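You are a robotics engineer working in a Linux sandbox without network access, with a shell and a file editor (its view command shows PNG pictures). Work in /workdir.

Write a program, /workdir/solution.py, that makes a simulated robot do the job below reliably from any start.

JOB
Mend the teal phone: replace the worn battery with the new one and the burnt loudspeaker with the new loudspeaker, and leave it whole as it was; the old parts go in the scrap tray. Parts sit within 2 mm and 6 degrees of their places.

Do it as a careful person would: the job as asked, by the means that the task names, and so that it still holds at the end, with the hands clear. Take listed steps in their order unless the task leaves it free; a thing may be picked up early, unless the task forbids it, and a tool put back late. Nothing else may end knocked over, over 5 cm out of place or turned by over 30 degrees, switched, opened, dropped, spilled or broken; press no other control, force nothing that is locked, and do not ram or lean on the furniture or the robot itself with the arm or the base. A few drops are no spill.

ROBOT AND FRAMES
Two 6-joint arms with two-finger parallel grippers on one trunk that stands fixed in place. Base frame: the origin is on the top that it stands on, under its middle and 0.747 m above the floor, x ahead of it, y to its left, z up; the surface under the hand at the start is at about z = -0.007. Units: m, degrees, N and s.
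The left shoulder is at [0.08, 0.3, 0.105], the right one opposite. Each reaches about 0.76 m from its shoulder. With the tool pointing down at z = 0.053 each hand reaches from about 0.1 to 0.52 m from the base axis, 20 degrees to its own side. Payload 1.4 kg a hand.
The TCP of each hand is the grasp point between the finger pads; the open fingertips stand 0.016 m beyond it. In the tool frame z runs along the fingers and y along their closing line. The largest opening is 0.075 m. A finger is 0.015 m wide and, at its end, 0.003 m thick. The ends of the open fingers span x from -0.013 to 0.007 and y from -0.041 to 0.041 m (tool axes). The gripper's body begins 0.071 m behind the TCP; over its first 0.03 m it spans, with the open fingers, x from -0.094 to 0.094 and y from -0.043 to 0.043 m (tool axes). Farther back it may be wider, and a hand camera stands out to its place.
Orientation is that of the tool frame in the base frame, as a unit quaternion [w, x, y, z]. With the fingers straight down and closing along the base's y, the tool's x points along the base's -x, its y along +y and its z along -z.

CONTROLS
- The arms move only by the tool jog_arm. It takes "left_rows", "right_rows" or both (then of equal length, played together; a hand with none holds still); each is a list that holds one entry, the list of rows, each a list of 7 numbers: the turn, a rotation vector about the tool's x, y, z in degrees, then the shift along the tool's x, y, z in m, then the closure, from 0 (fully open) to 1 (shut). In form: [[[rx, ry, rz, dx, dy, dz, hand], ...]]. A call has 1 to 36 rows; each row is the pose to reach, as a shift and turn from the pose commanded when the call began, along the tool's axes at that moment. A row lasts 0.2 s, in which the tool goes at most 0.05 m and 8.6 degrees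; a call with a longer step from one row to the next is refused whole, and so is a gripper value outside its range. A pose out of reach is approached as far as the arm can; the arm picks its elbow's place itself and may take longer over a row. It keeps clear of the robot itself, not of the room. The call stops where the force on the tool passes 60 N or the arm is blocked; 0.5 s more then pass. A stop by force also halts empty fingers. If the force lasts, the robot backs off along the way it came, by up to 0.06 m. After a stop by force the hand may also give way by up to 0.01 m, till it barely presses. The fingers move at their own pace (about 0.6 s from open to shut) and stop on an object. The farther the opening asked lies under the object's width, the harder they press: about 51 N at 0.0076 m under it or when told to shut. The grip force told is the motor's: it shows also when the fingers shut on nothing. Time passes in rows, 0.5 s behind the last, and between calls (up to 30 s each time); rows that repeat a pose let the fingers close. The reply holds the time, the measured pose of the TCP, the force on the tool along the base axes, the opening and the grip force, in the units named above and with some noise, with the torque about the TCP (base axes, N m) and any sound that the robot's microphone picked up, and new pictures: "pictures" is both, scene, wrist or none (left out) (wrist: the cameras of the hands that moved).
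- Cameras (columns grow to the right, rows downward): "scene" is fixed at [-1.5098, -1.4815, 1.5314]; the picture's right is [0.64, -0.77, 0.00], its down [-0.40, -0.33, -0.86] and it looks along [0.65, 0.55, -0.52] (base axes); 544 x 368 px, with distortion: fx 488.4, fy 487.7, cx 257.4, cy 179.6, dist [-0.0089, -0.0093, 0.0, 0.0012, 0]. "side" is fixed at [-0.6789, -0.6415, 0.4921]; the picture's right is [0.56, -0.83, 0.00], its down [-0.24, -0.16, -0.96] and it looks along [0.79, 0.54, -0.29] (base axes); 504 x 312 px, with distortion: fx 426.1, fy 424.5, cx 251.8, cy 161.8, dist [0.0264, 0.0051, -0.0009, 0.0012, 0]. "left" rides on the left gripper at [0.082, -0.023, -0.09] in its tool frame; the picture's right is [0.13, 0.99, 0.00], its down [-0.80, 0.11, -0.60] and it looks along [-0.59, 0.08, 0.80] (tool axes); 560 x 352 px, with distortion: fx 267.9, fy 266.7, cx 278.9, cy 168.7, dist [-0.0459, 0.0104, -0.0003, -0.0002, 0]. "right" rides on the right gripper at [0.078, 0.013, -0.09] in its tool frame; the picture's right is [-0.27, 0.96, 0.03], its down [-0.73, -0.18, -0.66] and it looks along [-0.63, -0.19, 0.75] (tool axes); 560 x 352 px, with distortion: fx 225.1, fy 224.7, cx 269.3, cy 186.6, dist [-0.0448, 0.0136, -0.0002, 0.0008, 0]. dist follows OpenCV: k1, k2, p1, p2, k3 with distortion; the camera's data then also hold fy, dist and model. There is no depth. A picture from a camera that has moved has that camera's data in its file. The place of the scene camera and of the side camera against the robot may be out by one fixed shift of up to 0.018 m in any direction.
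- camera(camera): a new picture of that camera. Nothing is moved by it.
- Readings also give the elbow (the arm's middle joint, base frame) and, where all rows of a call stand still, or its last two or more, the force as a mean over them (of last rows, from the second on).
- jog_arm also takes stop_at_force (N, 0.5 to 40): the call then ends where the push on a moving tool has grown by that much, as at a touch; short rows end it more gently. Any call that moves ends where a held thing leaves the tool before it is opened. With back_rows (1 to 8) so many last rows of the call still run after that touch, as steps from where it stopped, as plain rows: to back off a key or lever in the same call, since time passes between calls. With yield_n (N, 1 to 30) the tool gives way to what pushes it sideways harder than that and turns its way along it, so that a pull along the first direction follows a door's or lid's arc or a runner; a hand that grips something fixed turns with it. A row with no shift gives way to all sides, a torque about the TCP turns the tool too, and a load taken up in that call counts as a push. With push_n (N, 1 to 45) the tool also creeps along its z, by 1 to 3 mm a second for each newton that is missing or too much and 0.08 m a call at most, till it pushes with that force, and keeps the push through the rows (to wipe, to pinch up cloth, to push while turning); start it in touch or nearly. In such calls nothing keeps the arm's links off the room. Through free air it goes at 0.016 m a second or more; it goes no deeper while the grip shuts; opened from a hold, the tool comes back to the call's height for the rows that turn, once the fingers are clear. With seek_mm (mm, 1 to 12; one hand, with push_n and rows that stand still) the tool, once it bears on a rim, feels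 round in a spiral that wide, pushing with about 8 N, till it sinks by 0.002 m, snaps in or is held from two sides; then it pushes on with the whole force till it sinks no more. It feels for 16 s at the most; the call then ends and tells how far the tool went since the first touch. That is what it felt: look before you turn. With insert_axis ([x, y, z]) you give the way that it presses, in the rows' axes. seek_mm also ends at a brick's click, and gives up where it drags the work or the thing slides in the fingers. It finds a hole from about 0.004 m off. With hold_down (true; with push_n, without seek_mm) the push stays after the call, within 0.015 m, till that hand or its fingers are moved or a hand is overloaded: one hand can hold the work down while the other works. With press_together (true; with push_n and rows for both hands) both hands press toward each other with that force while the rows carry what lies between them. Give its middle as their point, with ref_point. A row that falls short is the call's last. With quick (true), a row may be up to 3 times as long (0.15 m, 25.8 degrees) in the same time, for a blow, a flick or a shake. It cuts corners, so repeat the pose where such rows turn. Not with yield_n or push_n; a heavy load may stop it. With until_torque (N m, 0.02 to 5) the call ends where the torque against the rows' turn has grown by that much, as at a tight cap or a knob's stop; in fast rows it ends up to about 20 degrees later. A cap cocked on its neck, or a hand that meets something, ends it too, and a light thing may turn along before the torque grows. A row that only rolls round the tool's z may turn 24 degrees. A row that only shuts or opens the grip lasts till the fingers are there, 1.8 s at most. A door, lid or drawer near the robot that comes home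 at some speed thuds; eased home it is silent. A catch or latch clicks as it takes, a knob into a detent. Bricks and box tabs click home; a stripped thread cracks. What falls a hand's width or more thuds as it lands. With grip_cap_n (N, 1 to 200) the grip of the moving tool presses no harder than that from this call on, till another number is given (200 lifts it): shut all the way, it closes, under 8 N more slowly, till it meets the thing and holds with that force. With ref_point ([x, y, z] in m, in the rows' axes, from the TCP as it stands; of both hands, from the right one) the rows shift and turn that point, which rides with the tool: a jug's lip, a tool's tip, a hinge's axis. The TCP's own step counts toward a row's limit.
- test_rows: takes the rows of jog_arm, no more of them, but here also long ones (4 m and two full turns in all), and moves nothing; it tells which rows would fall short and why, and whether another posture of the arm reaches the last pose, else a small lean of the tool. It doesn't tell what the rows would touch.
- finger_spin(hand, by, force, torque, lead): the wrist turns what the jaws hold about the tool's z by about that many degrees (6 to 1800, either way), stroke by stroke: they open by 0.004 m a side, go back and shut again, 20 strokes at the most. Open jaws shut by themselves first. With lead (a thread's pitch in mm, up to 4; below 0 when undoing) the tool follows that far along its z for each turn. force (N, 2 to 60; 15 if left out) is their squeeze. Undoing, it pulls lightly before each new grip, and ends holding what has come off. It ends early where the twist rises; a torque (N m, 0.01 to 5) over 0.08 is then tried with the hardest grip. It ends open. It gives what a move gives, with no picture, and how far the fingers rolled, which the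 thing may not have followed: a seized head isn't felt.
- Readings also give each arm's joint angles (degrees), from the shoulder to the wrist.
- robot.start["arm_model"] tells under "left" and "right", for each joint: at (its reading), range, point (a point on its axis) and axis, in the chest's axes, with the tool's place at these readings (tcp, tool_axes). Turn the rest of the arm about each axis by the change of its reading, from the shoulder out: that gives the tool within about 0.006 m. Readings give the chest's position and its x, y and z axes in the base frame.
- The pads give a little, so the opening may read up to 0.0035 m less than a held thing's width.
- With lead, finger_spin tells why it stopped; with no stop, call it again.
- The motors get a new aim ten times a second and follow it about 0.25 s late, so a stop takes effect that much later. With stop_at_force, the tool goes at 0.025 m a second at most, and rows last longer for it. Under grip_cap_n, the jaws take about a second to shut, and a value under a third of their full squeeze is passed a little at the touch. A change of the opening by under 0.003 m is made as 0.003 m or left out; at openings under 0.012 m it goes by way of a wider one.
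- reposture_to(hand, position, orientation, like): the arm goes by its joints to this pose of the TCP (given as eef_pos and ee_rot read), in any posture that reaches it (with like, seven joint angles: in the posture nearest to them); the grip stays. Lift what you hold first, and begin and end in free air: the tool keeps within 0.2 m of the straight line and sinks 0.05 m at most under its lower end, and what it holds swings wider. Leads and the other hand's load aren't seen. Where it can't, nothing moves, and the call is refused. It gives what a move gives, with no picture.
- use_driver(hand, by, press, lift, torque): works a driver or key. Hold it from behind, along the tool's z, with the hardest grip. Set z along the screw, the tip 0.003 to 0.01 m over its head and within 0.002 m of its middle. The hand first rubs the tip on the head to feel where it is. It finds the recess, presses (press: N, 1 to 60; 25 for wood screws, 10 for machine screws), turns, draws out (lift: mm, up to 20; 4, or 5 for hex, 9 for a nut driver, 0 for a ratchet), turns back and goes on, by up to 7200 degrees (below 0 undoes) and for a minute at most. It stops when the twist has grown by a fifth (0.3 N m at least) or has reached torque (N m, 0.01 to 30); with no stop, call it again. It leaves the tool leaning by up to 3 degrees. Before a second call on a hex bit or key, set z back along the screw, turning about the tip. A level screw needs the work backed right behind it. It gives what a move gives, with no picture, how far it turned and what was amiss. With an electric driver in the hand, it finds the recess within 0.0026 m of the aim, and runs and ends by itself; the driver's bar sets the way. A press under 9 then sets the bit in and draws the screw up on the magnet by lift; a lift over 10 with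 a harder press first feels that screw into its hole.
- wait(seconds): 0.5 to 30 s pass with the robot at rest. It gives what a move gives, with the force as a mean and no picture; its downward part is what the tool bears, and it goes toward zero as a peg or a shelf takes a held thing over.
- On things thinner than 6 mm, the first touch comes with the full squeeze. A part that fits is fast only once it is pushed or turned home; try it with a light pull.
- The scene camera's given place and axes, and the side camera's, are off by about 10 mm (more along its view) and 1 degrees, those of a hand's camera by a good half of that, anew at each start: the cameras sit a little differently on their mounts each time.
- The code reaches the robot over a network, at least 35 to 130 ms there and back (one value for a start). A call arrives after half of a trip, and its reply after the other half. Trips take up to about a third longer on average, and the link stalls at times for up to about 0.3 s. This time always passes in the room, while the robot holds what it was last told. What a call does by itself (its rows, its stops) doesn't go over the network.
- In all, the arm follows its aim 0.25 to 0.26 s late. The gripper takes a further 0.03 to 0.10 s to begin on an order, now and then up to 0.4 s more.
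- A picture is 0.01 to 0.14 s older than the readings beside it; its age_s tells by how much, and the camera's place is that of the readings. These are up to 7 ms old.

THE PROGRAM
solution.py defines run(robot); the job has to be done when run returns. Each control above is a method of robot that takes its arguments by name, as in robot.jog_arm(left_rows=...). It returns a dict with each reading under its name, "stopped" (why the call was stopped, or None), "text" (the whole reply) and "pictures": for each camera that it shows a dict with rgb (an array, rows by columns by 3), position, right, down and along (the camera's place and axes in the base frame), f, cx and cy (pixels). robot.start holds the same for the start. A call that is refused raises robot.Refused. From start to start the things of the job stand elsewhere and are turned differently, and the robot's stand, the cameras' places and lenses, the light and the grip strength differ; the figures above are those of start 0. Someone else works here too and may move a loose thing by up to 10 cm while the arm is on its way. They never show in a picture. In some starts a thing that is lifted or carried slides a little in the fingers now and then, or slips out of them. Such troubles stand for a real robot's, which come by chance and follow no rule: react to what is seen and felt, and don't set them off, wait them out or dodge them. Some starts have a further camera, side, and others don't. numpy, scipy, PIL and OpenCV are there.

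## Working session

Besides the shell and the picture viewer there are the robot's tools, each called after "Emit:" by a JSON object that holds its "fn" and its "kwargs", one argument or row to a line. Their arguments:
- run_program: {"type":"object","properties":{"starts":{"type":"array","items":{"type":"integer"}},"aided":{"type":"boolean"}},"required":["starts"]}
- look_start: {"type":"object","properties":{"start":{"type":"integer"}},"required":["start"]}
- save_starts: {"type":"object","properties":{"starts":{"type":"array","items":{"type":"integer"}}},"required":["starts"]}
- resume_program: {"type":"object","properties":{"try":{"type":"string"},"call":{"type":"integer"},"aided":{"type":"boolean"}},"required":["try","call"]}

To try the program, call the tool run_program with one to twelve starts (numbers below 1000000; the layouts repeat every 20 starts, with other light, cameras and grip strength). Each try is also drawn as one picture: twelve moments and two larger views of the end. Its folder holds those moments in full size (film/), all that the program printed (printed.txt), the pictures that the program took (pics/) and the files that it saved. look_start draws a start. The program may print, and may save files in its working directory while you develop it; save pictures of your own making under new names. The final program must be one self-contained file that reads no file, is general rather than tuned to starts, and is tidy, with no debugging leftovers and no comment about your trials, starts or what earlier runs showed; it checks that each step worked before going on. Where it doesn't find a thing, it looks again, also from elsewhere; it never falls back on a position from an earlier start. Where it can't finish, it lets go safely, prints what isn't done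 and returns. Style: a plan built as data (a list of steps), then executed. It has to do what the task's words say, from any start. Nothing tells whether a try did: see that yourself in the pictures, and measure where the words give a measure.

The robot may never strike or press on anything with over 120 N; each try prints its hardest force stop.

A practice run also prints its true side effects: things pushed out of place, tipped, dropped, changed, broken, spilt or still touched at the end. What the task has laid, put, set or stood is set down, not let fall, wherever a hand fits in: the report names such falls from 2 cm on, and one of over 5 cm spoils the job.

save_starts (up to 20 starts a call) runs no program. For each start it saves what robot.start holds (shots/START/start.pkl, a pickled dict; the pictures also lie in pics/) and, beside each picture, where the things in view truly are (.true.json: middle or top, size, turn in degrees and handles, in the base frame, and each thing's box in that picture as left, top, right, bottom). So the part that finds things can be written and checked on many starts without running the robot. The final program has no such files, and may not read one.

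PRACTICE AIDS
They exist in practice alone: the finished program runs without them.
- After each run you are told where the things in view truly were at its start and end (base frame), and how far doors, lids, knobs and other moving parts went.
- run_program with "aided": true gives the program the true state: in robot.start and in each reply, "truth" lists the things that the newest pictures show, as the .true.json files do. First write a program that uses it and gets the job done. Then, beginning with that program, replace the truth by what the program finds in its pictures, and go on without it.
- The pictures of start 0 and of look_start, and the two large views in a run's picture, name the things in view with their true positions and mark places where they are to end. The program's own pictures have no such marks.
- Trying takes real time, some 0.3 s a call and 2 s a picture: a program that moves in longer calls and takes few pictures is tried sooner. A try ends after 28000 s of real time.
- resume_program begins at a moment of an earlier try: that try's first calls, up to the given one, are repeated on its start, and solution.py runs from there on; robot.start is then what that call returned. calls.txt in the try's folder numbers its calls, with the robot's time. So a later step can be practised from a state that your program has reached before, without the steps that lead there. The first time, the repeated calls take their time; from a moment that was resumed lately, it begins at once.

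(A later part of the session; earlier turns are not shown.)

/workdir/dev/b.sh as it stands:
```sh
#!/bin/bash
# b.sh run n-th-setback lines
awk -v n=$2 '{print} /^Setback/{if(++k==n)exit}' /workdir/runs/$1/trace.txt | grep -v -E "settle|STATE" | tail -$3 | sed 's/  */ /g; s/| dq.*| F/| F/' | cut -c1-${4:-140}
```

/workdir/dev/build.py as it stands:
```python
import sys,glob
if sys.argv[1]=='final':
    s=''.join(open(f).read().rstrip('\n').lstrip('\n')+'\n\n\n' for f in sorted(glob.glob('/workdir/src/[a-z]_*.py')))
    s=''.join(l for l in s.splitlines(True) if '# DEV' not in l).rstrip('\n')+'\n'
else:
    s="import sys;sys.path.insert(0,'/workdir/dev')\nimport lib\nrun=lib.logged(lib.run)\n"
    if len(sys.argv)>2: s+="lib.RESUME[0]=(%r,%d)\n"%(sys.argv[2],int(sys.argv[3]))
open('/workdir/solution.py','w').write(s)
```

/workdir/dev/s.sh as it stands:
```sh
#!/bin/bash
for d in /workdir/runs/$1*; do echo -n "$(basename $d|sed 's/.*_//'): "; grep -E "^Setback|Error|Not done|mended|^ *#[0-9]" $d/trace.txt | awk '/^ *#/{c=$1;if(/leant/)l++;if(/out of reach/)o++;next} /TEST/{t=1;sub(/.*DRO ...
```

Emit:
{"fn": "run_program", "kwargs": {
  "starts": [200,201,202,203,204,205,206,207,208,209,210,211]
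}}

```text
start 200: the program ran to its end; ended at 840 s after 515 calls; force stops 0; side effects: none; picture: runs/057_start200/film.png
truly, at the start (base frame, m): phone frame middle [0.35, 0.038, 0.026], turned -100.0 degrees; battery middle [0.287, 0.245, 0.007], turned 127.0 degrees; loudspeaker middle [0.309, 0.18, 0.007], turned 87.0 degrees; back shell middle [0.35, 0.038, 0.029], turned -100.0 degrees; scrap top [0.313, -0.282, -0.003], turned -97.0 degrees; scrap tray middle [0.313, -0.282, 0.006], turned -97.0 degrees; parts rest middle [0.295, 0.216, -0.001], turned -71.0 degrees; air duster can middle [0.584, -0.496, 0.083], turned -68.0 degrees; leaflet middle [0.602, -0.088, 0.116], turned -100.0 degrees; shell carton middle [0.723, 0.417, 0.077], turned -111.0 degrees; shell carton middle [0.728, 0.421, 0.044], turned -106.0 degrees; shell carton middle [0.732, 0.424, 0.01], turned -113.0 degrees
truly, at the end (base frame, m): phone frame middle [0.35, 0.038, 0.026], turned -100.0 degrees; battery middle [0.343, 0.04, 0.029], turned -101.0 degrees; back shell middle [0.35, 0.038, 0.029], turned -100.0 degrees; worn battery middle [0.319, -0.257, -0.001], turned -93.0 degrees; burnt loudspeaker middle [0.312, -0.32, -0.001], turned 178.0 degrees; scrap top [0.313, -0.282, -0.003], turned -97.0 degrees; scrap tray middle [0.313, -0.282, 0.006], turned -97.0 degrees; parts rest middle [0.295, 0.216, -0.001], turned -71.0 degrees; air duster can middle [0.584, -0.496, 0.083], turned -68.0 degrees
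Setback: the upper cover isn't where it was
The phone is mended.

start 201: the program ran to its end; ended at 776 s after 498 calls; force stops 0; side effects: none; picture: runs/057_start201/film.png
truly, at the start (base frame, m): phone frame middle [0.359, -0.029, 0.033], turned -87.0 degrees; battery middle [0.454, 0.221, 0.013], turned -79.0 degrees; loudspeaker middle [0.461, 0.158, 0.013], turned -87.0 degrees; back shell middle [0.359, -0.029, 0.036], turned -87.0 degrees; scrap top [0.387, -0.347, 0.002], turned -80.0 degrees; scrap tray middle [0.387, -0.347, 0.01], turned -80.0 degrees; parts rest middle [0.455, 0.193, 0.005], turned -82.0 degrees; leaflet middle [0.584, -0.111, 0.125], turned -90.0 degrees; shell carton middle [0.574, 0.495, 0.081], turned -86.0 degrees; shell carton middle [0.577, 0.5, 0.048], turned -81.0 degrees; shell carton middle [0.579, 0.505, 0.015], turned -88.0 degrees; air duster can middle [0.653, -0.549, 0.085], turned -44.0 degrees
truly, at the end (base frame, m): phone frame middle [0.359, -0.029, 0.033], turned -87.0 degrees; battery middle [0.352, -0.029, 0.035], turned -87.0 degrees; loudspeaker middle [0.305, -0.044, 0.035], turned -87.0 degrees; large board cover middle [0.403, -0.027, 0.036], turned -87.0 degrees; narrow bottom cover middle [0.305, -0.032, 0.036], turned -88.0 degrees; back shell middle [0.359, -0.029, 0.036], turned -87.0 degrees; worn battery middle [0.383, -0.325, 0.004], turned -122.0 degrees; burnt loudspeaker middle [0.399, -0.388, 0.004], turned 88.0 degrees; scrap top [0.387, -0.347, 0.002], turned -80.0 degrees; scrap tray middle [0.387, -0.347, 0.01], turned -80.0 degrees; parts rest middle [0.455, 0.193, 0.005], turned -82.0 degrees; shell carton middle [0.574, 0.495, 0.081], turned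 -86.0 degrees; shell carton middle [0.577, 0.5, 0.048], turned -81.0 degrees; shell carton middle [0.579, 0.505, 0.015], turned -88.0 degrees
Setback: something blocks the left hand
The phone is mended.

start 202: the program ran to its end; ended at 699 s after 434 calls; force stops 0; side effects: none; picture: runs/057_start202/film.png
truly, at the start (base frame, m): phone frame middle [0.337, 0.072, 0.025], turned -77.0 degrees; battery middle [0.295, 0.229, 0.007], turned -76.0 degrees; loudspeaker middle [0.298, 0.168, 0.007], turned -78.0 degrees; back shell middle [0.337, 0.072, 0.029], turned -77.0 degrees; scrap top [0.414, -0.232, -0.005], turned -60.0 degrees; leaflet middle [0.515, 0.185, 0.131], turned -78.0 degrees; scrap tray middle [0.414, -0.232, 0.003], turned -60.0 degrees; parts rest middle [0.296, 0.204, -0.002], turned -77.0 degrees; air duster can middle [0.725, -0.353, 0.088], turned -66.0 degrees; shell carton middle [0.47, 0.598, 0.073], turned -104.0 degrees; shell carton middle [0.474, 0.601, 0.04], turned -99.0 degrees; shell carton middle [0.478, 0.605, 0.008], turned -106.0 degrees
truly, at the end (base frame, m): phone frame middle [0.337, 0.072, 0.025], turned -77.0 degrees; battery middle [0.33, 0.071, 0.028], turned -78.0 degrees; back shell middle [0.337, 0.072, 0.029], turned -77.0 degrees; worn battery middle [0.401, -0.21, -0.002], turned -90.0 degrees; burnt loudspeaker middle [0.433, -0.265, -0.002], turned 150.0 degrees; scrap top [0.414, -0.232, -0.005], turned -60.0 degrees; parts rest middle [0.296, 0.204, -0.002], turned -77.0 degrees; scrap tray middle [0.414, -0.232, 0.003], turned -60.0 degrees; shell carton middle [0.47, 0.598, 0.073], turned -104.0 degrees; shell carton middle [0.474, 0.601, 0.04], turned -99.0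 degrees; shell carton middle [0.478, 0.605, 0.008], turned -106.0 degrees; leaflet middle [0.515, 0.185, 0.131], turned -78.0 degrees
The phone is mended.

start 203: the program ran to its end; ended at 633 s after 426 calls; force stops 0; side effects: none; picture: runs/057_start203/film.png
truly, at the start (base frame, m): phone frame middle [0.269, 0.062, 0.025], turned -98.0 degrees; battery middle [0.188, 0.252, 0.007], turned -91.0 degrees; loudspeaker middle [0.209, 0.196, 0.007], turned -67.0 degrees; back shell middle [0.269, 0.062, 0.028], turned -98.0 degrees; scrap tray middle [0.258, -0.229, 0.005], turned -95.0 degrees; air duster can middle [0.536, -0.464, 0.077], turned -148.0 degrees; parts rest middle [0.194, 0.229, -0.002], turned -65.0 degrees; leaflet middle [0.527, 0.066, 0.118], turned -103.0 degrees; shell carton middle [0.598, 0.526, 0.083], turned -109.0 degrees; shell carton middle [0.603, 0.53, 0.047], turned -104.0 degrees; shell carton middle [0.607, 0.533, 0.01], turned -111.0 degrees; wire spool middle [0.469, -0.713, 0.008], turned 82.0 degrees
truly, at the end (base frame, m): phone frame middle [0.269, 0.062, 0.025], turned -98.0 degrees; battery middle [0.262, 0.063, 0.028], turned -98.0 degrees; loudspeaker middle [0.216, 0.058, 0.028], turned -98.0 degrees; back shell middle [0.269, 0.062, 0.028], turned -98.0 degrees; worn battery middle [0.268, -0.205, -0.002], turned -60.0 degrees; burnt loudspeaker middle [0.262, -0.269, -0.002], turned -150.0 degrees; scrap top [0.258, -0.229, -0.004], turned -95.0 degrees; scrap tray middle [0.258, -0.229, 0.005], turned -95.0 degrees; parts rest middle [0.194, 0.229, -0.002], turned -65.0 degrees; air duster can middle [0.536, -0.464, 0.077], turned -148.0 degrees; shell carton middle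 [0.598, 0.526, 0.083], turned -109.0 degrees
The phone is mended.

start 204: the program ran to its end; ended at 747 s after 492 calls; force stops 0; side effects: none; picture: runs/057_start204/film.png
truly, at the start (base frame, m): phone frame middle [0.294, 0.107, 0.029], turned -82.0 degrees; battery middle [0.212, 0.299, 0.011], turned -78.0 degrees; loudspeaker middle [0.235, 0.236, 0.011], turned 127.0 degrees; back shell middle [0.294, 0.107, 0.032], turned -82.0 degrees; scrap top [0.363, -0.181, 0.001], turned -82.0 degrees; leaflet middle [0.523, 0.235, 0.138], turned -71.0 degrees; scrap tray middle [0.363, -0.181, 0.01], turned -82.0 degrees; parts rest middle [0.223, 0.271, 0.003], turned -71.0 degrees; air duster can middle [0.609, -0.354, 0.08], turned -115.0 degrees; shell carton middle [0.459, 0.623, 0.08], turned -50.0 degrees; shell carton middle [0.458, 0.628, 0.047], turned -45.0 degrees; shell carton middle [0.457, 0.634, 0.014], turned -52.0 degrees
truly, at the end (base frame, m): phone frame middle [0.294, 0.107, 0.029], turned -82.0 degrees; battery middle [0.288, 0.106, 0.032], turned -82.0 degrees; loudspeaker middle [0.246, 0.089, 0.032], turned -82.0 degrees; back shell middle [0.294, 0.107, 0.032], turned -82.0 degrees; worn battery middle [0.364, -0.158, 0.003], turned -61.0 degrees; burnt loudspeaker middle [0.37, -0.22, 0.003], turned -151.0 degrees; scrap top [0.363, -0.181, 0.001], turned -82.0 degrees; parts rest middle [0.223, 0.271, 0.003], turned -71.0 degrees; scrap tray middle [0.363, -0.181, 0.01], turned -82.0 degrees; shell carton middle [0.459, 0.623, 0.08], turned -50.0 degrees; shell carton middle [0.458, 0.628, 0.047], turned -45.0 degrees; shell carton middle [0.457, 0.634, 0.014], turned -52.0 degrees; leaflet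 middle [0.523, 0.235, 0.138], turned -71.0 degrees; air duster can middle [0.609, -0.354, 0.08], turned -115.0 degrees
The phone is mended.

start 205: the program ran to its end; ended at 607 s after 408 calls; force stops 0; side effects: none; picture: runs/057_start205/film.png
truly, at the start (base frame, m): phone frame middle [0.345, 0.073, 0.025], turned -91.0 degrees; battery middle [0.342, 0.241, 0.005], turned -137.0 degrees; loudspeaker middle [0.303, 0.191, 0.005], turned -124.0 degrees; back shell middle [0.345, 0.073, 0.028], turned -91.0 degrees; scrap top [0.36, -0.248, -0.005], turned -94.0 degrees; scrap tray middle [0.36, -0.248, 0.003], turned -94.0 degrees; parts rest middle [0.325, 0.22, -0.003], turned -124.0 degrees; air duster can middle [0.613, -0.421, 0.078], turned -75.0 degrees; leaflet middle [0.598, 0.115, 0.116], turned -88.0 degrees; shell carton middle [0.605, 0.575, 0.082], turned -133.0 degrees; shell carton middle [0.611, 0.576, 0.045], turned -128.0 degrees; shell carton middle [0.616, 0.578, 0.009], turned -135.0 degrees
truly, at the end (base frame, m): phone frame middle [0.345, 0.073, 0.025], turned -91.0 degrees; battery middle [0.338, 0.073, 0.028], turned -91.0 degrees; loudspeaker middle [0.291, 0.061, 0.028], turned -90.0 degrees; back shell middle [0.345, 0.073, 0.028], turned -91.0 degrees; worn battery middle [0.361, -0.223, -0.003], turned -90.0 degrees; burnt loudspeaker middle [0.358, -0.283, -0.003], turned -180.0 degrees; scrap top [0.36, -0.248, -0.005], turned -94.0 degrees; scrap tray middle [0.36, -0.248, 0.003], turned -94.0 degrees; parts rest middle [0.325, 0.22, -0.003], turned -124.0 degrees; air duster can middle [0.613, -0.421, 0.078], turned -75.0 degrees
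The phone is mended.

start 206: the program ran to its end; ended at 669 s after 414 calls; force stops 0; side effects: none; picture: runs/057_start206/film.png
truly, at the start (base frame, m): phone frame middle [0.266, -0.076, 0.028], turned -98.0 degrees; battery middle [0.343, 0.081, 0.009], turned 80.0 degrees; loudspeaker middle [0.329, 0.016, 0.009], turned 70.0 degrees; back shell middle [0.266, -0.076, 0.031], turned -98.0 degrees; scrap top [0.231, -0.387, -0.001], turned -87.0 degrees; shell carton middle [0.587, 0.381, 0.083], turned -119.0 degrees; shell carton middle [0.592, 0.384, 0.048], turned -114.0 degrees; scrap tray middle [0.231, -0.387, 0.007], turned -87.0 degrees; shell carton middle [0.597, 0.387, 0.013], turned -121.0 degrees; parts rest middle [0.34, 0.053, 0.001], turned -103.0 degrees; leaflet middle [0.516, 0.006, 0.134], turned -98.0 degrees; air duster can middle [0.511, -0.671, 0.087], turned -138.0 degrees
truly, at the end (base frame, m): phone frame middle [0.266, -0.076, 0.028], turned -98.0 degrees; battery middle [0.26, -0.075, 0.031], turned -98.0 degrees; large board cover middle [0.308, -0.081, 0.031], turned -98.0 degrees; narrow bottom cover middle [0.215, -0.069, 0.031], turned -98.0 degrees; back shell middle [0.266, -0.076, 0.031], turned -98.0 degrees; worn battery middle [0.231, -0.409, 0.001], turned -89.0 degrees; burnt loudspeaker middle [0.228, -0.348, 0.001], turned -148.0 degrees; scrap top [0.231, -0.387, -0.001], turned -87.0 degrees; scrap tray middle [0.231, -0.387, 0.007], turned -87.0 degrees; parts rest middle [0.34, 0.053, 0.001], turned -103.0 degrees; shell carton middle [0.587, 0.381, 0.083], turned -119.0 degrees; shell carton middle [0.592, 0.384, 0.048], turned -114.0 degrees; shell carton middle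 [0.597, 0.387, 0.013], turned -121.0 degrees; air duster can middle [0.511, -0.671, 0.087], turned -138.0 degrees
The phone is mended.

start 207: the program ran to its end; ended at 761 s after 475 calls; force stops 0; side effects: none; picture: runs/057_start207/film.png
truly, at the start (base frame, m): phone frame middle [0.354, 0.109, 0.032], turned -81.0 degrees; battery middle [0.269, 0.351, 0.014], turned 121.0 degrees; loudspeaker middle [0.279, 0.289, 0.014], turned 79.0 degrees; back shell middle [0.354, 0.109, 0.035], turned -81.0 degrees; scrap top [0.411, -0.192, 0.004], turned -85.0 degrees; scrap tray middle [0.411, -0.192, 0.012], turned -85.0 degrees; parts rest middle [0.271, 0.322, 0.006], turned -75.0 degrees; leaflet middle [0.62, 0.208, 0.142], turned -83.0 degrees; shell carton middle [0.523, 0.623, 0.09], turned -93.0 degrees; air duster can middle [0.755, -0.331, 0.084], turned -87.0 degrees; shell carton middle [0.526, 0.628, 0.054], turned -88.0 degrees; shell carton middle [0.529, 0.633, 0.018], turned -95.0 degrees
truly, at the end (base frame, m): phone frame middle [0.354, 0.109, 0.032], turned -81.0 degrees; back shell middle [0.354, 0.109, 0.035], turned -81.0 degrees; worn battery middle [0.413, -0.169, 0.006], turned -63.0 degrees; burnt loudspeaker middle [0.413, -0.233, 0.006], turned 177.0 degrees; scrap top [0.411, -0.192, 0.004], turned -85.0 degrees; parts rest middle [0.271, 0.322, 0.006], turned -75.0 degrees; scrap tray middle [0.411, -0.192, 0.012], turned -85.0 degrees; shell carton middle [0.523, 0.623, 0.09], turned -93.0 degrees; shell carton middle [0.526, 0.628, 0.054], turned -88.0 degrees; shell carton middle [0.529, 0.633, 0.018], turned -95.0 degrees
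Setback: the shell isn't where it was
The phone is mended.

start 208: the program ran to its end; ended at 581 s after 398 calls; force stops 0; side effects: none; picture: runs/057_start208/film.png
truly, at the start (base frame, m): phone frame middle [0.264, 0.128, 0.026], turned -79.0 degrees; battery middle [0.206, 0.385, 0.007], turned -49.0 degrees; loudspeaker middle [0.259, 0.343, 0.007], turned -50.0 degrees; back shell middle [0.264, 0.128, 0.03], turned -79.0 degrees; scrap top [0.342, -0.162, -0.004], turned -79.0 degrees; scrap tray middle [0.342, -0.162, 0.005], turned -79.0 degrees; parts rest middle [0.23, 0.369, -0.002], turned -45.0 degrees; air duster can middle [0.641, -0.308, 0.085], turned -104.0 degrees; leaflet middle [0.512, 0.059, 0.126], turned -87.0 degrees; shell carton middle [0.442, 0.653, 0.08], turned -45.0 degrees; shell carton middle [0.441, 0.659, 0.045], turned -40.0 degrees; shell carton middle [0.439, 0.665, 0.01], turned -47.0 degrees; wire spool middle [0.664, -0.559, 0.006], turned -129.0 degrees
truly, at the end (base frame, m): phone frame middle [0.264, 0.128, 0.026], turned -79.0 degrees; battery middle [0.257, 0.126, 0.029], turned -79.0 degrees; back shell middle [0.264, 0.128, 0.03], turned -79.0 degrees; worn battery middle [0.338, -0.137, -0.002], turned -61.0 degrees; burnt loudspeaker middle [0.357, -0.2, -0.002], turned -150.0 degrees; scrap top [0.342, -0.163, -0.004], turned -79.0 degrees; parts rest middle [0.23, 0.369, -0.002], turned -45.0 degrees; scrap tray middle [0.342, -0.163, 0.005], turned -79.0 degrees; shell carton middle [0.442, 0.653, 0.08], turned -45.0 degrees; shell carton middle [0.441, 0.659, 0.045], turned -40.0 degrees; shell carton middle [0.439, 0.665, 0.01], turned -47.0 degrees; air duster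 can middle [0.641, -0.308, 0.085], turned -104.0 degrees
The phone is mended.

start 209: the program ran to its end; ended at 708 s after 451 calls; force stops 0; side effects: none; picture: runs/057_start209/film.png
truly, at the start (base frame, m): phone frame middle [0.267, -0.133, 0.024], turned -104.0 degrees; battery middle [0.277, 0.048, 0.005], turned -140.0 degrees; loudspeaker middle [0.227, 0.014, 0.005], turned -143.0 degrees; back shell middle [0.267, -0.133, 0.027], turned -104.0 degrees; scrap top [0.204, -0.437, -0.006], turned -111.0 degrees; scrap tray middle [0.204, -0.437, 0.003], turned -111.0 degrees; shell carton middle [0.627, 0.238, 0.073], turned -155.0 degrees; shell carton middle [0.633, 0.238, 0.04], turned -150.0 degrees; shell carton middle [0.638, 0.237, 0.007], turned -157.0 degrees; leaflet middle [0.503, -0.095, 0.113], turned -112.0 degrees; parts rest middle [0.257, 0.035, -0.003], turned -138.0 degrees
truly, at the end (base frame, m): phone frame middle [0.267, -0.133, 0.024], turned -104.0 degrees; battery middle [0.26, -0.132, 0.026], turned -104.0 degrees; loudspeaker middle [0.213, -0.132, 0.026], turned -103.0 degrees; back shell middle [0.267, -0.133, 0.027], turned -104.0 degrees; worn battery middle [0.193, -0.454, -0.003], turned -121.0 degrees; burnt loudspeaker middle [0.213, -0.397, -0.003], turned -151.0 degrees; scrap top [0.204, -0.437, -0.006], turned -111.0 degrees; scrap tray middle [0.204, -0.437, 0.003], turned -111.0 degrees; parts rest middle [0.257, 0.035, -0.003], turned -138.0 degrees; shell carton middle [0.627, 0.238, 0.073], turned -155.0 degrees; shell carton middle [0.633, 0.238, 0.04], turned -150.0 degrees; air duster can middle [0.425, -0.76, 0.079], turned -66.0 degrees; shell carton middle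 [0.638, 0.237, 0.007], turned -157.0 degrees
The phone is mended.

start 210: the program ran to its end; ended at 767 s after 465 calls; force stops 0; side effects: none; picture: runs/057_start210/film.png
truly, at the start (base frame, m): phone frame middle [0.288, -0.025, 0.025], turned -88.0 degrees; battery middle [0.227, 0.139, 0.006], turned 145.0 degrees; loudspeaker middle [0.265, 0.089, 0.006], turned -50.0 degrees; back shell middle [0.288, -0.025, 0.028], turned -88.0 degrees; scrap top [0.336, -0.323, -0.005], turned -74.0 degrees; scrap tray middle [0.336, -0.323, 0.003], turned -74.0 degrees; shell carton middle [0.541, 0.481, 0.082], turned -61.0 degrees; shell carton middle [0.541, 0.486, 0.045], turned -56.0 degrees; parts rest middle [0.243, 0.116, -0.003], turned -54.0 degrees; shell carton middle [0.541, 0.492, 0.009], turned -63.0 degrees; air duster can middle [0.593, -0.508, 0.081], turned -38.0 degrees; leaflet middle [0.562, -0.028, 0.127], turned -82.0 degrees
truly, at the end (base frame, m): phone frame middle [0.288, -0.025, 0.025], turned -88.0 degrees; battery middle [0.281, -0.025, 0.028], turned -89.0 degrees; large board cover middle [0.331, -0.024, 0.028], turned -89.0 degrees; narrow bottom cover middle [0.234, -0.026, 0.028], turned -88.0 degrees; back shell middle [0.288, -0.025, 0.028], turned -89.0 degrees; worn battery middle [0.347, -0.343, -0.003], turned -87.0 degrees; burnt loudspeaker middle [0.327, -0.284, -0.003], turned -177.0 degrees; scrap top [0.336, -0.323, -0.005], turned -74.0 degrees; scrap tray middle [0.336, -0.323, 0.003], turned -74.0 degrees; parts rest middle [0.243, 0.116, -0.003], turned -54.0 degrees; shell carton middle [0.541, 0.481, 0.082], turned -61.0 degrees; shell carton middle [0.541, 0.486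, 0.045], turned -56.0 degrees; shell carton middle [0.541, 0.492, 0.009], turned -63.0 degrees; air duster can middle [0.593, -0.508, 0.081], turned -38.0 degrees
The phone is mended.

start 211: the program ran to its end; ended at 618 s after 400 calls; force stops 0; side effects: none; picture: runs/057_start211/film.png
truly, at the start (base frame, m): phone frame middle [0.316, 0.067, 0.024], turned -99.0 degrees; battery middle [0.338, 0.347, 0.005], turned -129.0 degrees; loudspeaker middle [0.323, 0.287, 0.005], turned 77.0 degrees; back shell middle [0.316, 0.067, 0.027], turned -99.0 degrees; scrap top [0.295, -0.242, -0.005], turned -92.0 degrees; parts rest middle [0.329, 0.322, -0.003], turned -104.0 degrees; scrap tray middle [0.295, -0.242, 0.004], turned -92.0 degrees; leaflet middle [0.546, 0.137, 0.125], turned -98.0 degrees; air duster can middle [0.549, -0.435, 0.075], turned -118.0 degrees; shell carton middle [0.629, 0.463, 0.081], turned -96.0 degrees; shell carton middle [0.632, 0.467, 0.045], turned -91.0 degrees; shell carton middle [0.636, 0.472, 0.009], turned -98.0 degrees; wire spool middle [0.506, -0.71, 0.006], turned -99.0 degrees
truly, at the end (base frame, m): phone frame middle [0.316, 0.067, 0.024], turned -99.0 degrees; battery middle [0.31, 0.068, 0.026], turned -99.0 degrees; loudspeaker middle [0.263, 0.063, 0.026], turned -99.0 degrees; back shell middle [0.316, 0.067, 0.027], turned -99.0 degrees; worn battery middle [0.307, -0.211, -0.003], turned -59.0 degrees; burnt loudspeaker middle [0.307, -0.278, -0.003], turned -179.0 degrees; scrap top [0.295, -0.242, -0.005], turned -92.0 degrees; scrap tray middle [0.295, -0.242, 0.004], turned -92.0 degrees; parts rest middle [0.329, 0.322, -0.003], turned -104.0 degrees; air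 duster can middle [0.549, -0.435, 0.075], turned -118.0 degrees
The phone is mended.
```

```bash
cd /workdir; cp solution.py dev/final_057.py; ls runs/057_start201 | head; grep -n -i -E "block|stop" runs/057_start201/calls.txt | cut -c1-400 | head; sed -n 1,3p runs/057_start201/calls.txt | cut -c1-300; grep -n -B12 -A8 "something blocks" solution.py
```

```text
calls.txt
film
film.png
pics
printed.txt
solution.py
1 3.2 s jog_arm
2 3.2 s camera
3 5.6 s jog_arm
1016-        if within_limits(angles_for(world, arm, pose)):
1017-            return pose
1018-    return post(arm, 0)
1019-
1020-
1021-def align(world, arm, goal, things, tolerance):
1022-    """Looks and corrects in turn till the hand is at goal(), a pose that goes with the things in view."""
1023-    for _ in range(6):
1024-        angles = angles_for(world, arm, goal())
1025-        require(abs(angles - arm.angles).max() < 15, "a place is out of reach")
1026-        arm.settle(angles, tolerance)
1027-        check_hold(world, arm)
1028:        require(norm(pose_error(goal(), world.hand(arm))[:3]) < 6, f"something blocks the {arm.name} hand")
1029-        seen = world.look(arm, *things)
1030-        if not seen or all(abs(pose_error(goal(), world.hand(arm))) < 1.5 * tolerance):
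1031-            return
1032-    require(norm(pose_error(goal(), world.hand(arm))[:2]) < 3, f"the {arm.name} hand doesn't settle at its place")
1033-
1034-
1035-def push(world, arm, way, forces):
1036-    """Presses (way -1) or pulls (way 1) straight along the vertical with each force in turn; gives the travel."""
```

View /workdir/runs/057_start201/film.png

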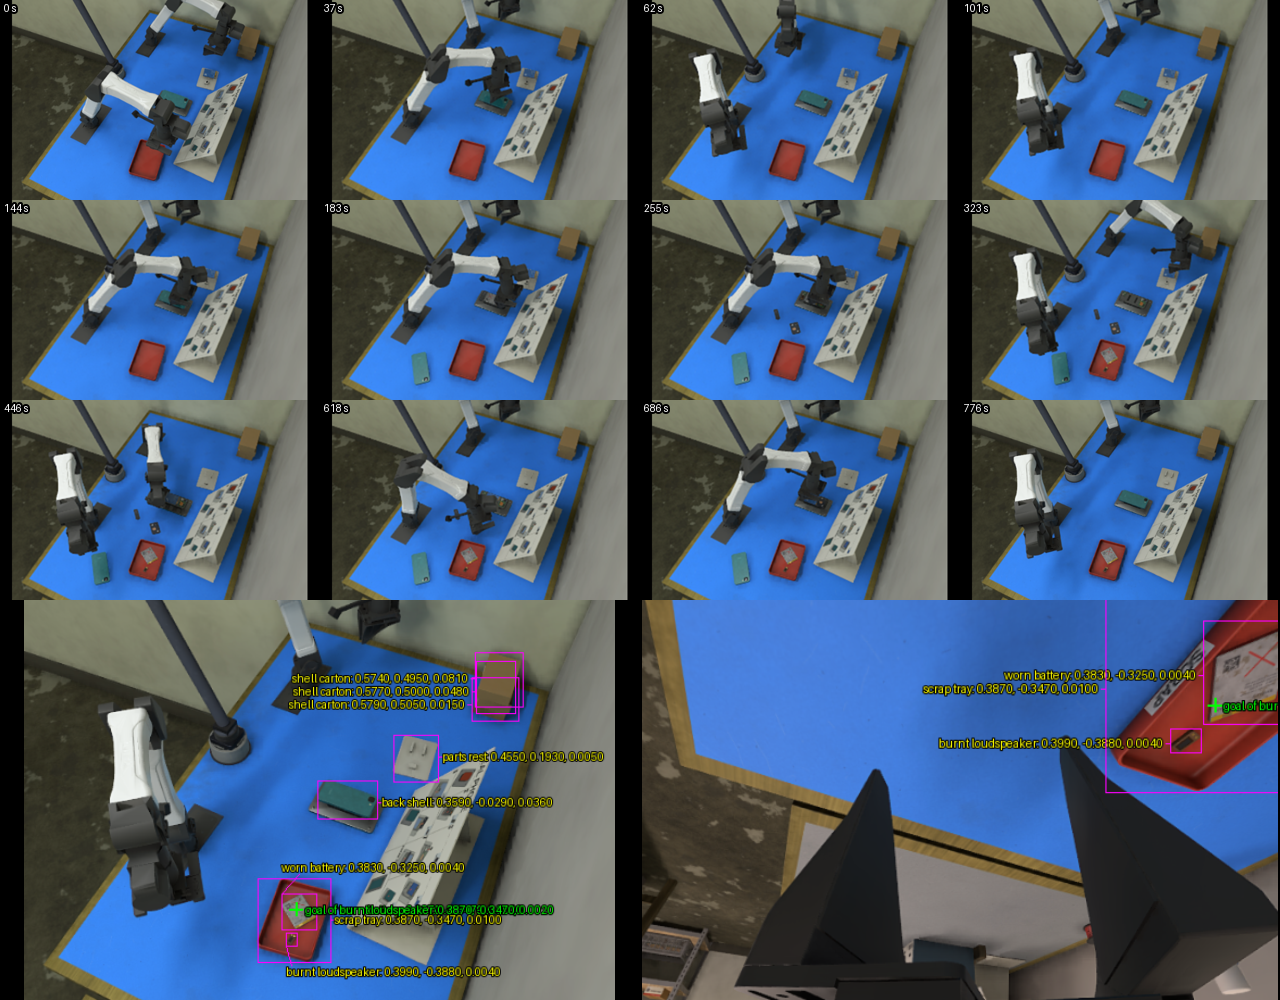

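```bash
cd /workdir/dev; python3 build.py dev; cat ../solution.py
```

```text
import sys;sys.path.insert(0,'/workdir/dev')
import lib
run=lib.logged(lib.run)
```

Emit:
{"fn": "run_program", "kwargs": {
  "starts": [201,221,241]
}}

```text
start 201: the program ran to its end; ended at 757 s after 484 calls; force stops 0; side effects: none; picture: runs/058_start201/film.png
truly, at the start (base frame, m): phone frame middle [0.359, -0.029, 0.033], turned -87.0 degrees; battery middle [0.454, 0.221, 0.013], turned -79.0 degrees; loudspeaker middle [0.461, 0.158, 0.013], turned -87.0 degrees; back shell middle [0.359, -0.029, 0.036], turned -87.0 degrees; scrap top [0.387, -0.347, 0.002], turned -80.0 degrees; scrap tray middle [0.387, -0.347, 0.01], turned -80.0 degrees; parts rest middle [0.455, 0.193, 0.005], turned -82.0 degrees; leaflet middle [0.584, -0.111, 0.125], turned -90.0 degrees; shell carton middle [0.574, 0.495, 0.081], turned -86.0 degrees; shell carton middle [0.577, 0.5, 0.048], turned -81.0 degrees; shell carton middle [0.579, 0.505, 0.015], turned -88.0 degrees; air duster can middle [0.653, -0.549, 0.085], turned -44.0 degrees
truly, at the end (base frame, m): phone frame middle [0.359, -0.029, 0.033], turned -87.0 degrees; battery middle [0.352, -0.029, 0.035], turned -87.0 degrees; loudspeaker middle [0.305, -0.044, 0.035], turned -87.0 degrees; back shell middle [0.359, -0.029, 0.036], turned -87.0 degrees; worn battery middle [0.382, -0.329, 0.004], turned -62.0 degrees; burnt loudspeaker middle [0.397, -0.392, 0.004], turned 88.0 degrees; scrap top [0.388, -0.347, 0.002], turned -79.0 degrees; scrap tray middle [0.388, -0.347, 0.01], turned -79.0 degrees; parts rest middle [0.454, 0.193, 0.005], turned -82.0 degrees; shell carton middle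 [0.574, 0.495, 0.081], turned -86.0 degrees; shell carton middle [0.577, 0.5, 0.048], turned -81.0 degrees; shell carton middle [0.579, 0.505, 0.015], turned -88.0 degrees

start 221: the program ran to its end; ended at 857 s after 538 calls; force stops 0; side effects: none; picture: runs/058_start221/film.png
truly, at the start (base frame, m): phone frame middle [0.359, -0.029, 0.033], turned -87.0 degrees; battery middle [0.454, 0.221, 0.013], turned -79.0 degrees; loudspeaker middle [0.461, 0.158, 0.013], turned -87.0 degrees; back shell middle [0.359, -0.029, 0.036], turned -87.0 degrees; scrap top [0.387, -0.347, 0.002], turned -80.0 degrees; scrap tray middle [0.387, -0.347, 0.01], turned -80.0 degrees; parts rest middle [0.455, 0.193, 0.005], turned -82.0 degrees; leaflet middle [0.584, -0.111, 0.125], turned -90.0 degrees; shell carton middle [0.574, 0.495, 0.081], turned -86.0 degrees; shell carton middle [0.577, 0.5, 0.048], turned -81.0 degrees; shell carton middle [0.579, 0.505, 0.015], turned -88.0 degrees; air duster can middle [0.653, -0.549, 0.085], turned -44.0 degrees
truly, at the end (base frame, m): phone frame middle [0.359, -0.029, 0.033], turned -87.0 degrees; back shell middle [0.359, -0.029, 0.036], turned -87.0 degrees; worn battery middle [0.381, -0.324, 0.004], turned -63.0 degrees; burnt loudspeaker middle [0.391, -0.387, 0.004], turned -153.0 degrees; scrap top [0.387, -0.347, 0.002], turned -80.0 degrees; scrap tray middle [0.387, -0.347, 0.01], turned -80.0 degrees; parts rest middle [0.455, 0.193, 0.005], turned -82.0 degrees; shell carton middle [0.574, 0.495, 0.081], turned -86.0 degrees; shell carton middle [0.577, 0.5, 0.048], turned -81.0 degrees; shell carton middle [0.579, 0.505, 0.015], turned -88.0 degrees

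start 241: the program ran to its end; ended at 849 s after 518 calls; force stops 0; side effects: none; picture: runs/058_start241/film.png
truly, at the start (base frame, m): phone frame middle [0.359, -0.029, 0.033], turned -87.0 degrees; battery middle [0.454, 0.221, 0.013], turned -79.0 degrees; loudspeaker middle [0.461, 0.158, 0.013], turned -87.0 degrees; back shell middle [0.359, -0.029, 0.036], turned -87.0 degrees; scrap top [0.387, -0.347, 0.002], turned -80.0 degrees; scrap tray middle [0.387, -0.347, 0.01], turned -80.0 degrees; parts rest middle [0.455, 0.193, 0.005], turned -82.0 degrees; leaflet middle [0.584, -0.111, 0.125], turned -90.0 degrees; shell carton middle [0.574, 0.495, 0.081], turned -86.0 degrees; shell carton middle [0.577, 0.5, 0.048], turned -81.0 degrees; shell carton middle [0.579, 0.505, 0.015], turned -88.0 degrees
truly, at the end (base frame, m): phone frame middle [0.359, -0.029, 0.033], turned -87.0 degrees; battery middle [0.352, -0.029, 0.035], turned -87.0 degrees; loudspeaker middle [0.305, -0.044, 0.035], turned -87.0 degrees; large board cover middle [0.403, -0.027, 0.036], turned -87.0 degrees; back shell middle [0.359, -0.029, 0.036], turned -87.0 degrees; worn battery middle [0.38, -0.327, 0.004], turned -63.0 degrees; burnt loudspeaker middle [0.392, -0.389, 0.004], turned -152.0 degrees; scrap top [0.387, -0.347, 0.002], turned -80.0 degrees; scrap tray middle [0.387, -0.347, 0.01], turned -80.0 degrees; parts rest middle [0.455, 0.193, 0.005], turned -82.0 degrees; shell carton middle [0.574, 0.495, 0.081], turned -86.0 degrees; shell carton middle [0.577, 0.5, 0.048], turned -81.0 degrees; shell carton middle [0.579, 0.505, 0.015], turned -88.0 degrees
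```

```bash
cd /workdir/dev; ./s.sh 058; ./b.sh 058_start201 1 22 150; grep -l "something blocks" ../runs/0[45]*/trace.txt
```

```text
start201: #484 The phone is mended.; 
start221: #318 a place is out of reach; #538 The phone is mended.; 
start241: #518 The phone is mended.; 
 PUSH -12 0.67 0.37 -1.83 -0.04 -0.18 0.14 
 #472 play l n9 t733 p 357.3 -44.1 35.3 | F 3.1 -2.8 17.1 | gap 63.0 {'heard': 'snap'}
 PUSH -16 1.14 0.34 -3.78 -0.05 -0.21 0.17 snap
 #473 play l n3 t734 p 357.0 -44.1 38.7 | F -0.7 -1.9 4.3 | gap 63.0 
 #474 play l n3 t736 p 357.0 -43.7 38.9 | F 0.2 -1.6 1.2 | gap 75.0 
 #475 play l n7 t738 p 357.3 -45.3 65.6 | F 0.1 0.1 0.4 | gap 75.0 
 #476 picture left
 fit phone 0.64 -0.09 0.23 -0.07 -0.09 0.07 0.03 score 0.76 share 0.11
 fit shell -0.26 -0.32 -0.32 0.58 0.53 -0.11 -0.02 score 0.70 share 1.00
 LEFT shell snap 0.13 0.11 -0.06 0.03 -0.17 0.02
STEP check_phone [] call 476 cpu 40
 #477 play l n22 t743 p 196.1 424.4 134.7 | F -1.5 -0.5 -0.3 | gap 75.0 
 #478 play r n19 t747 p 332.7 -52.7 100.9 | F -0.1 1.1 0.4 | gap 74.4 
 #479 picture right
 fit phone 1.63 -1.83 -0.25 0.01 0.05 -0.23 -0.19 score 0.67 share 0.95
STEP withdraw [] call 479 cpu 41
 #480 play l n3 t749 p 195.9 424.9 135.0 | F 0.2 0.2 0.2 | gap 75.0 
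 #481 play l n5 t750 p 195.6 425.0 135.0 | F 0.5 0.2 -0.2 | gap 75.0 
 #482 play r n3 t751 p 332.1 -52.0 101.1 | F -1.2 0.6 0.2 | gap 74.4 
 #483 play r n5 t753 p 331.9 -51.8 101.2 | F 0.5 0.8 0.0 | gap 74.4 
 #484 play r n19 t757 p 173.2 -421.0 137.3 | F -1.4 0.2 -0.3 | gap 74.4 
The phone is mended.
../runs/053_start192/trace.txt
../runs/053_start193/trace.txt
../runs/055_start192/trace.txt
```

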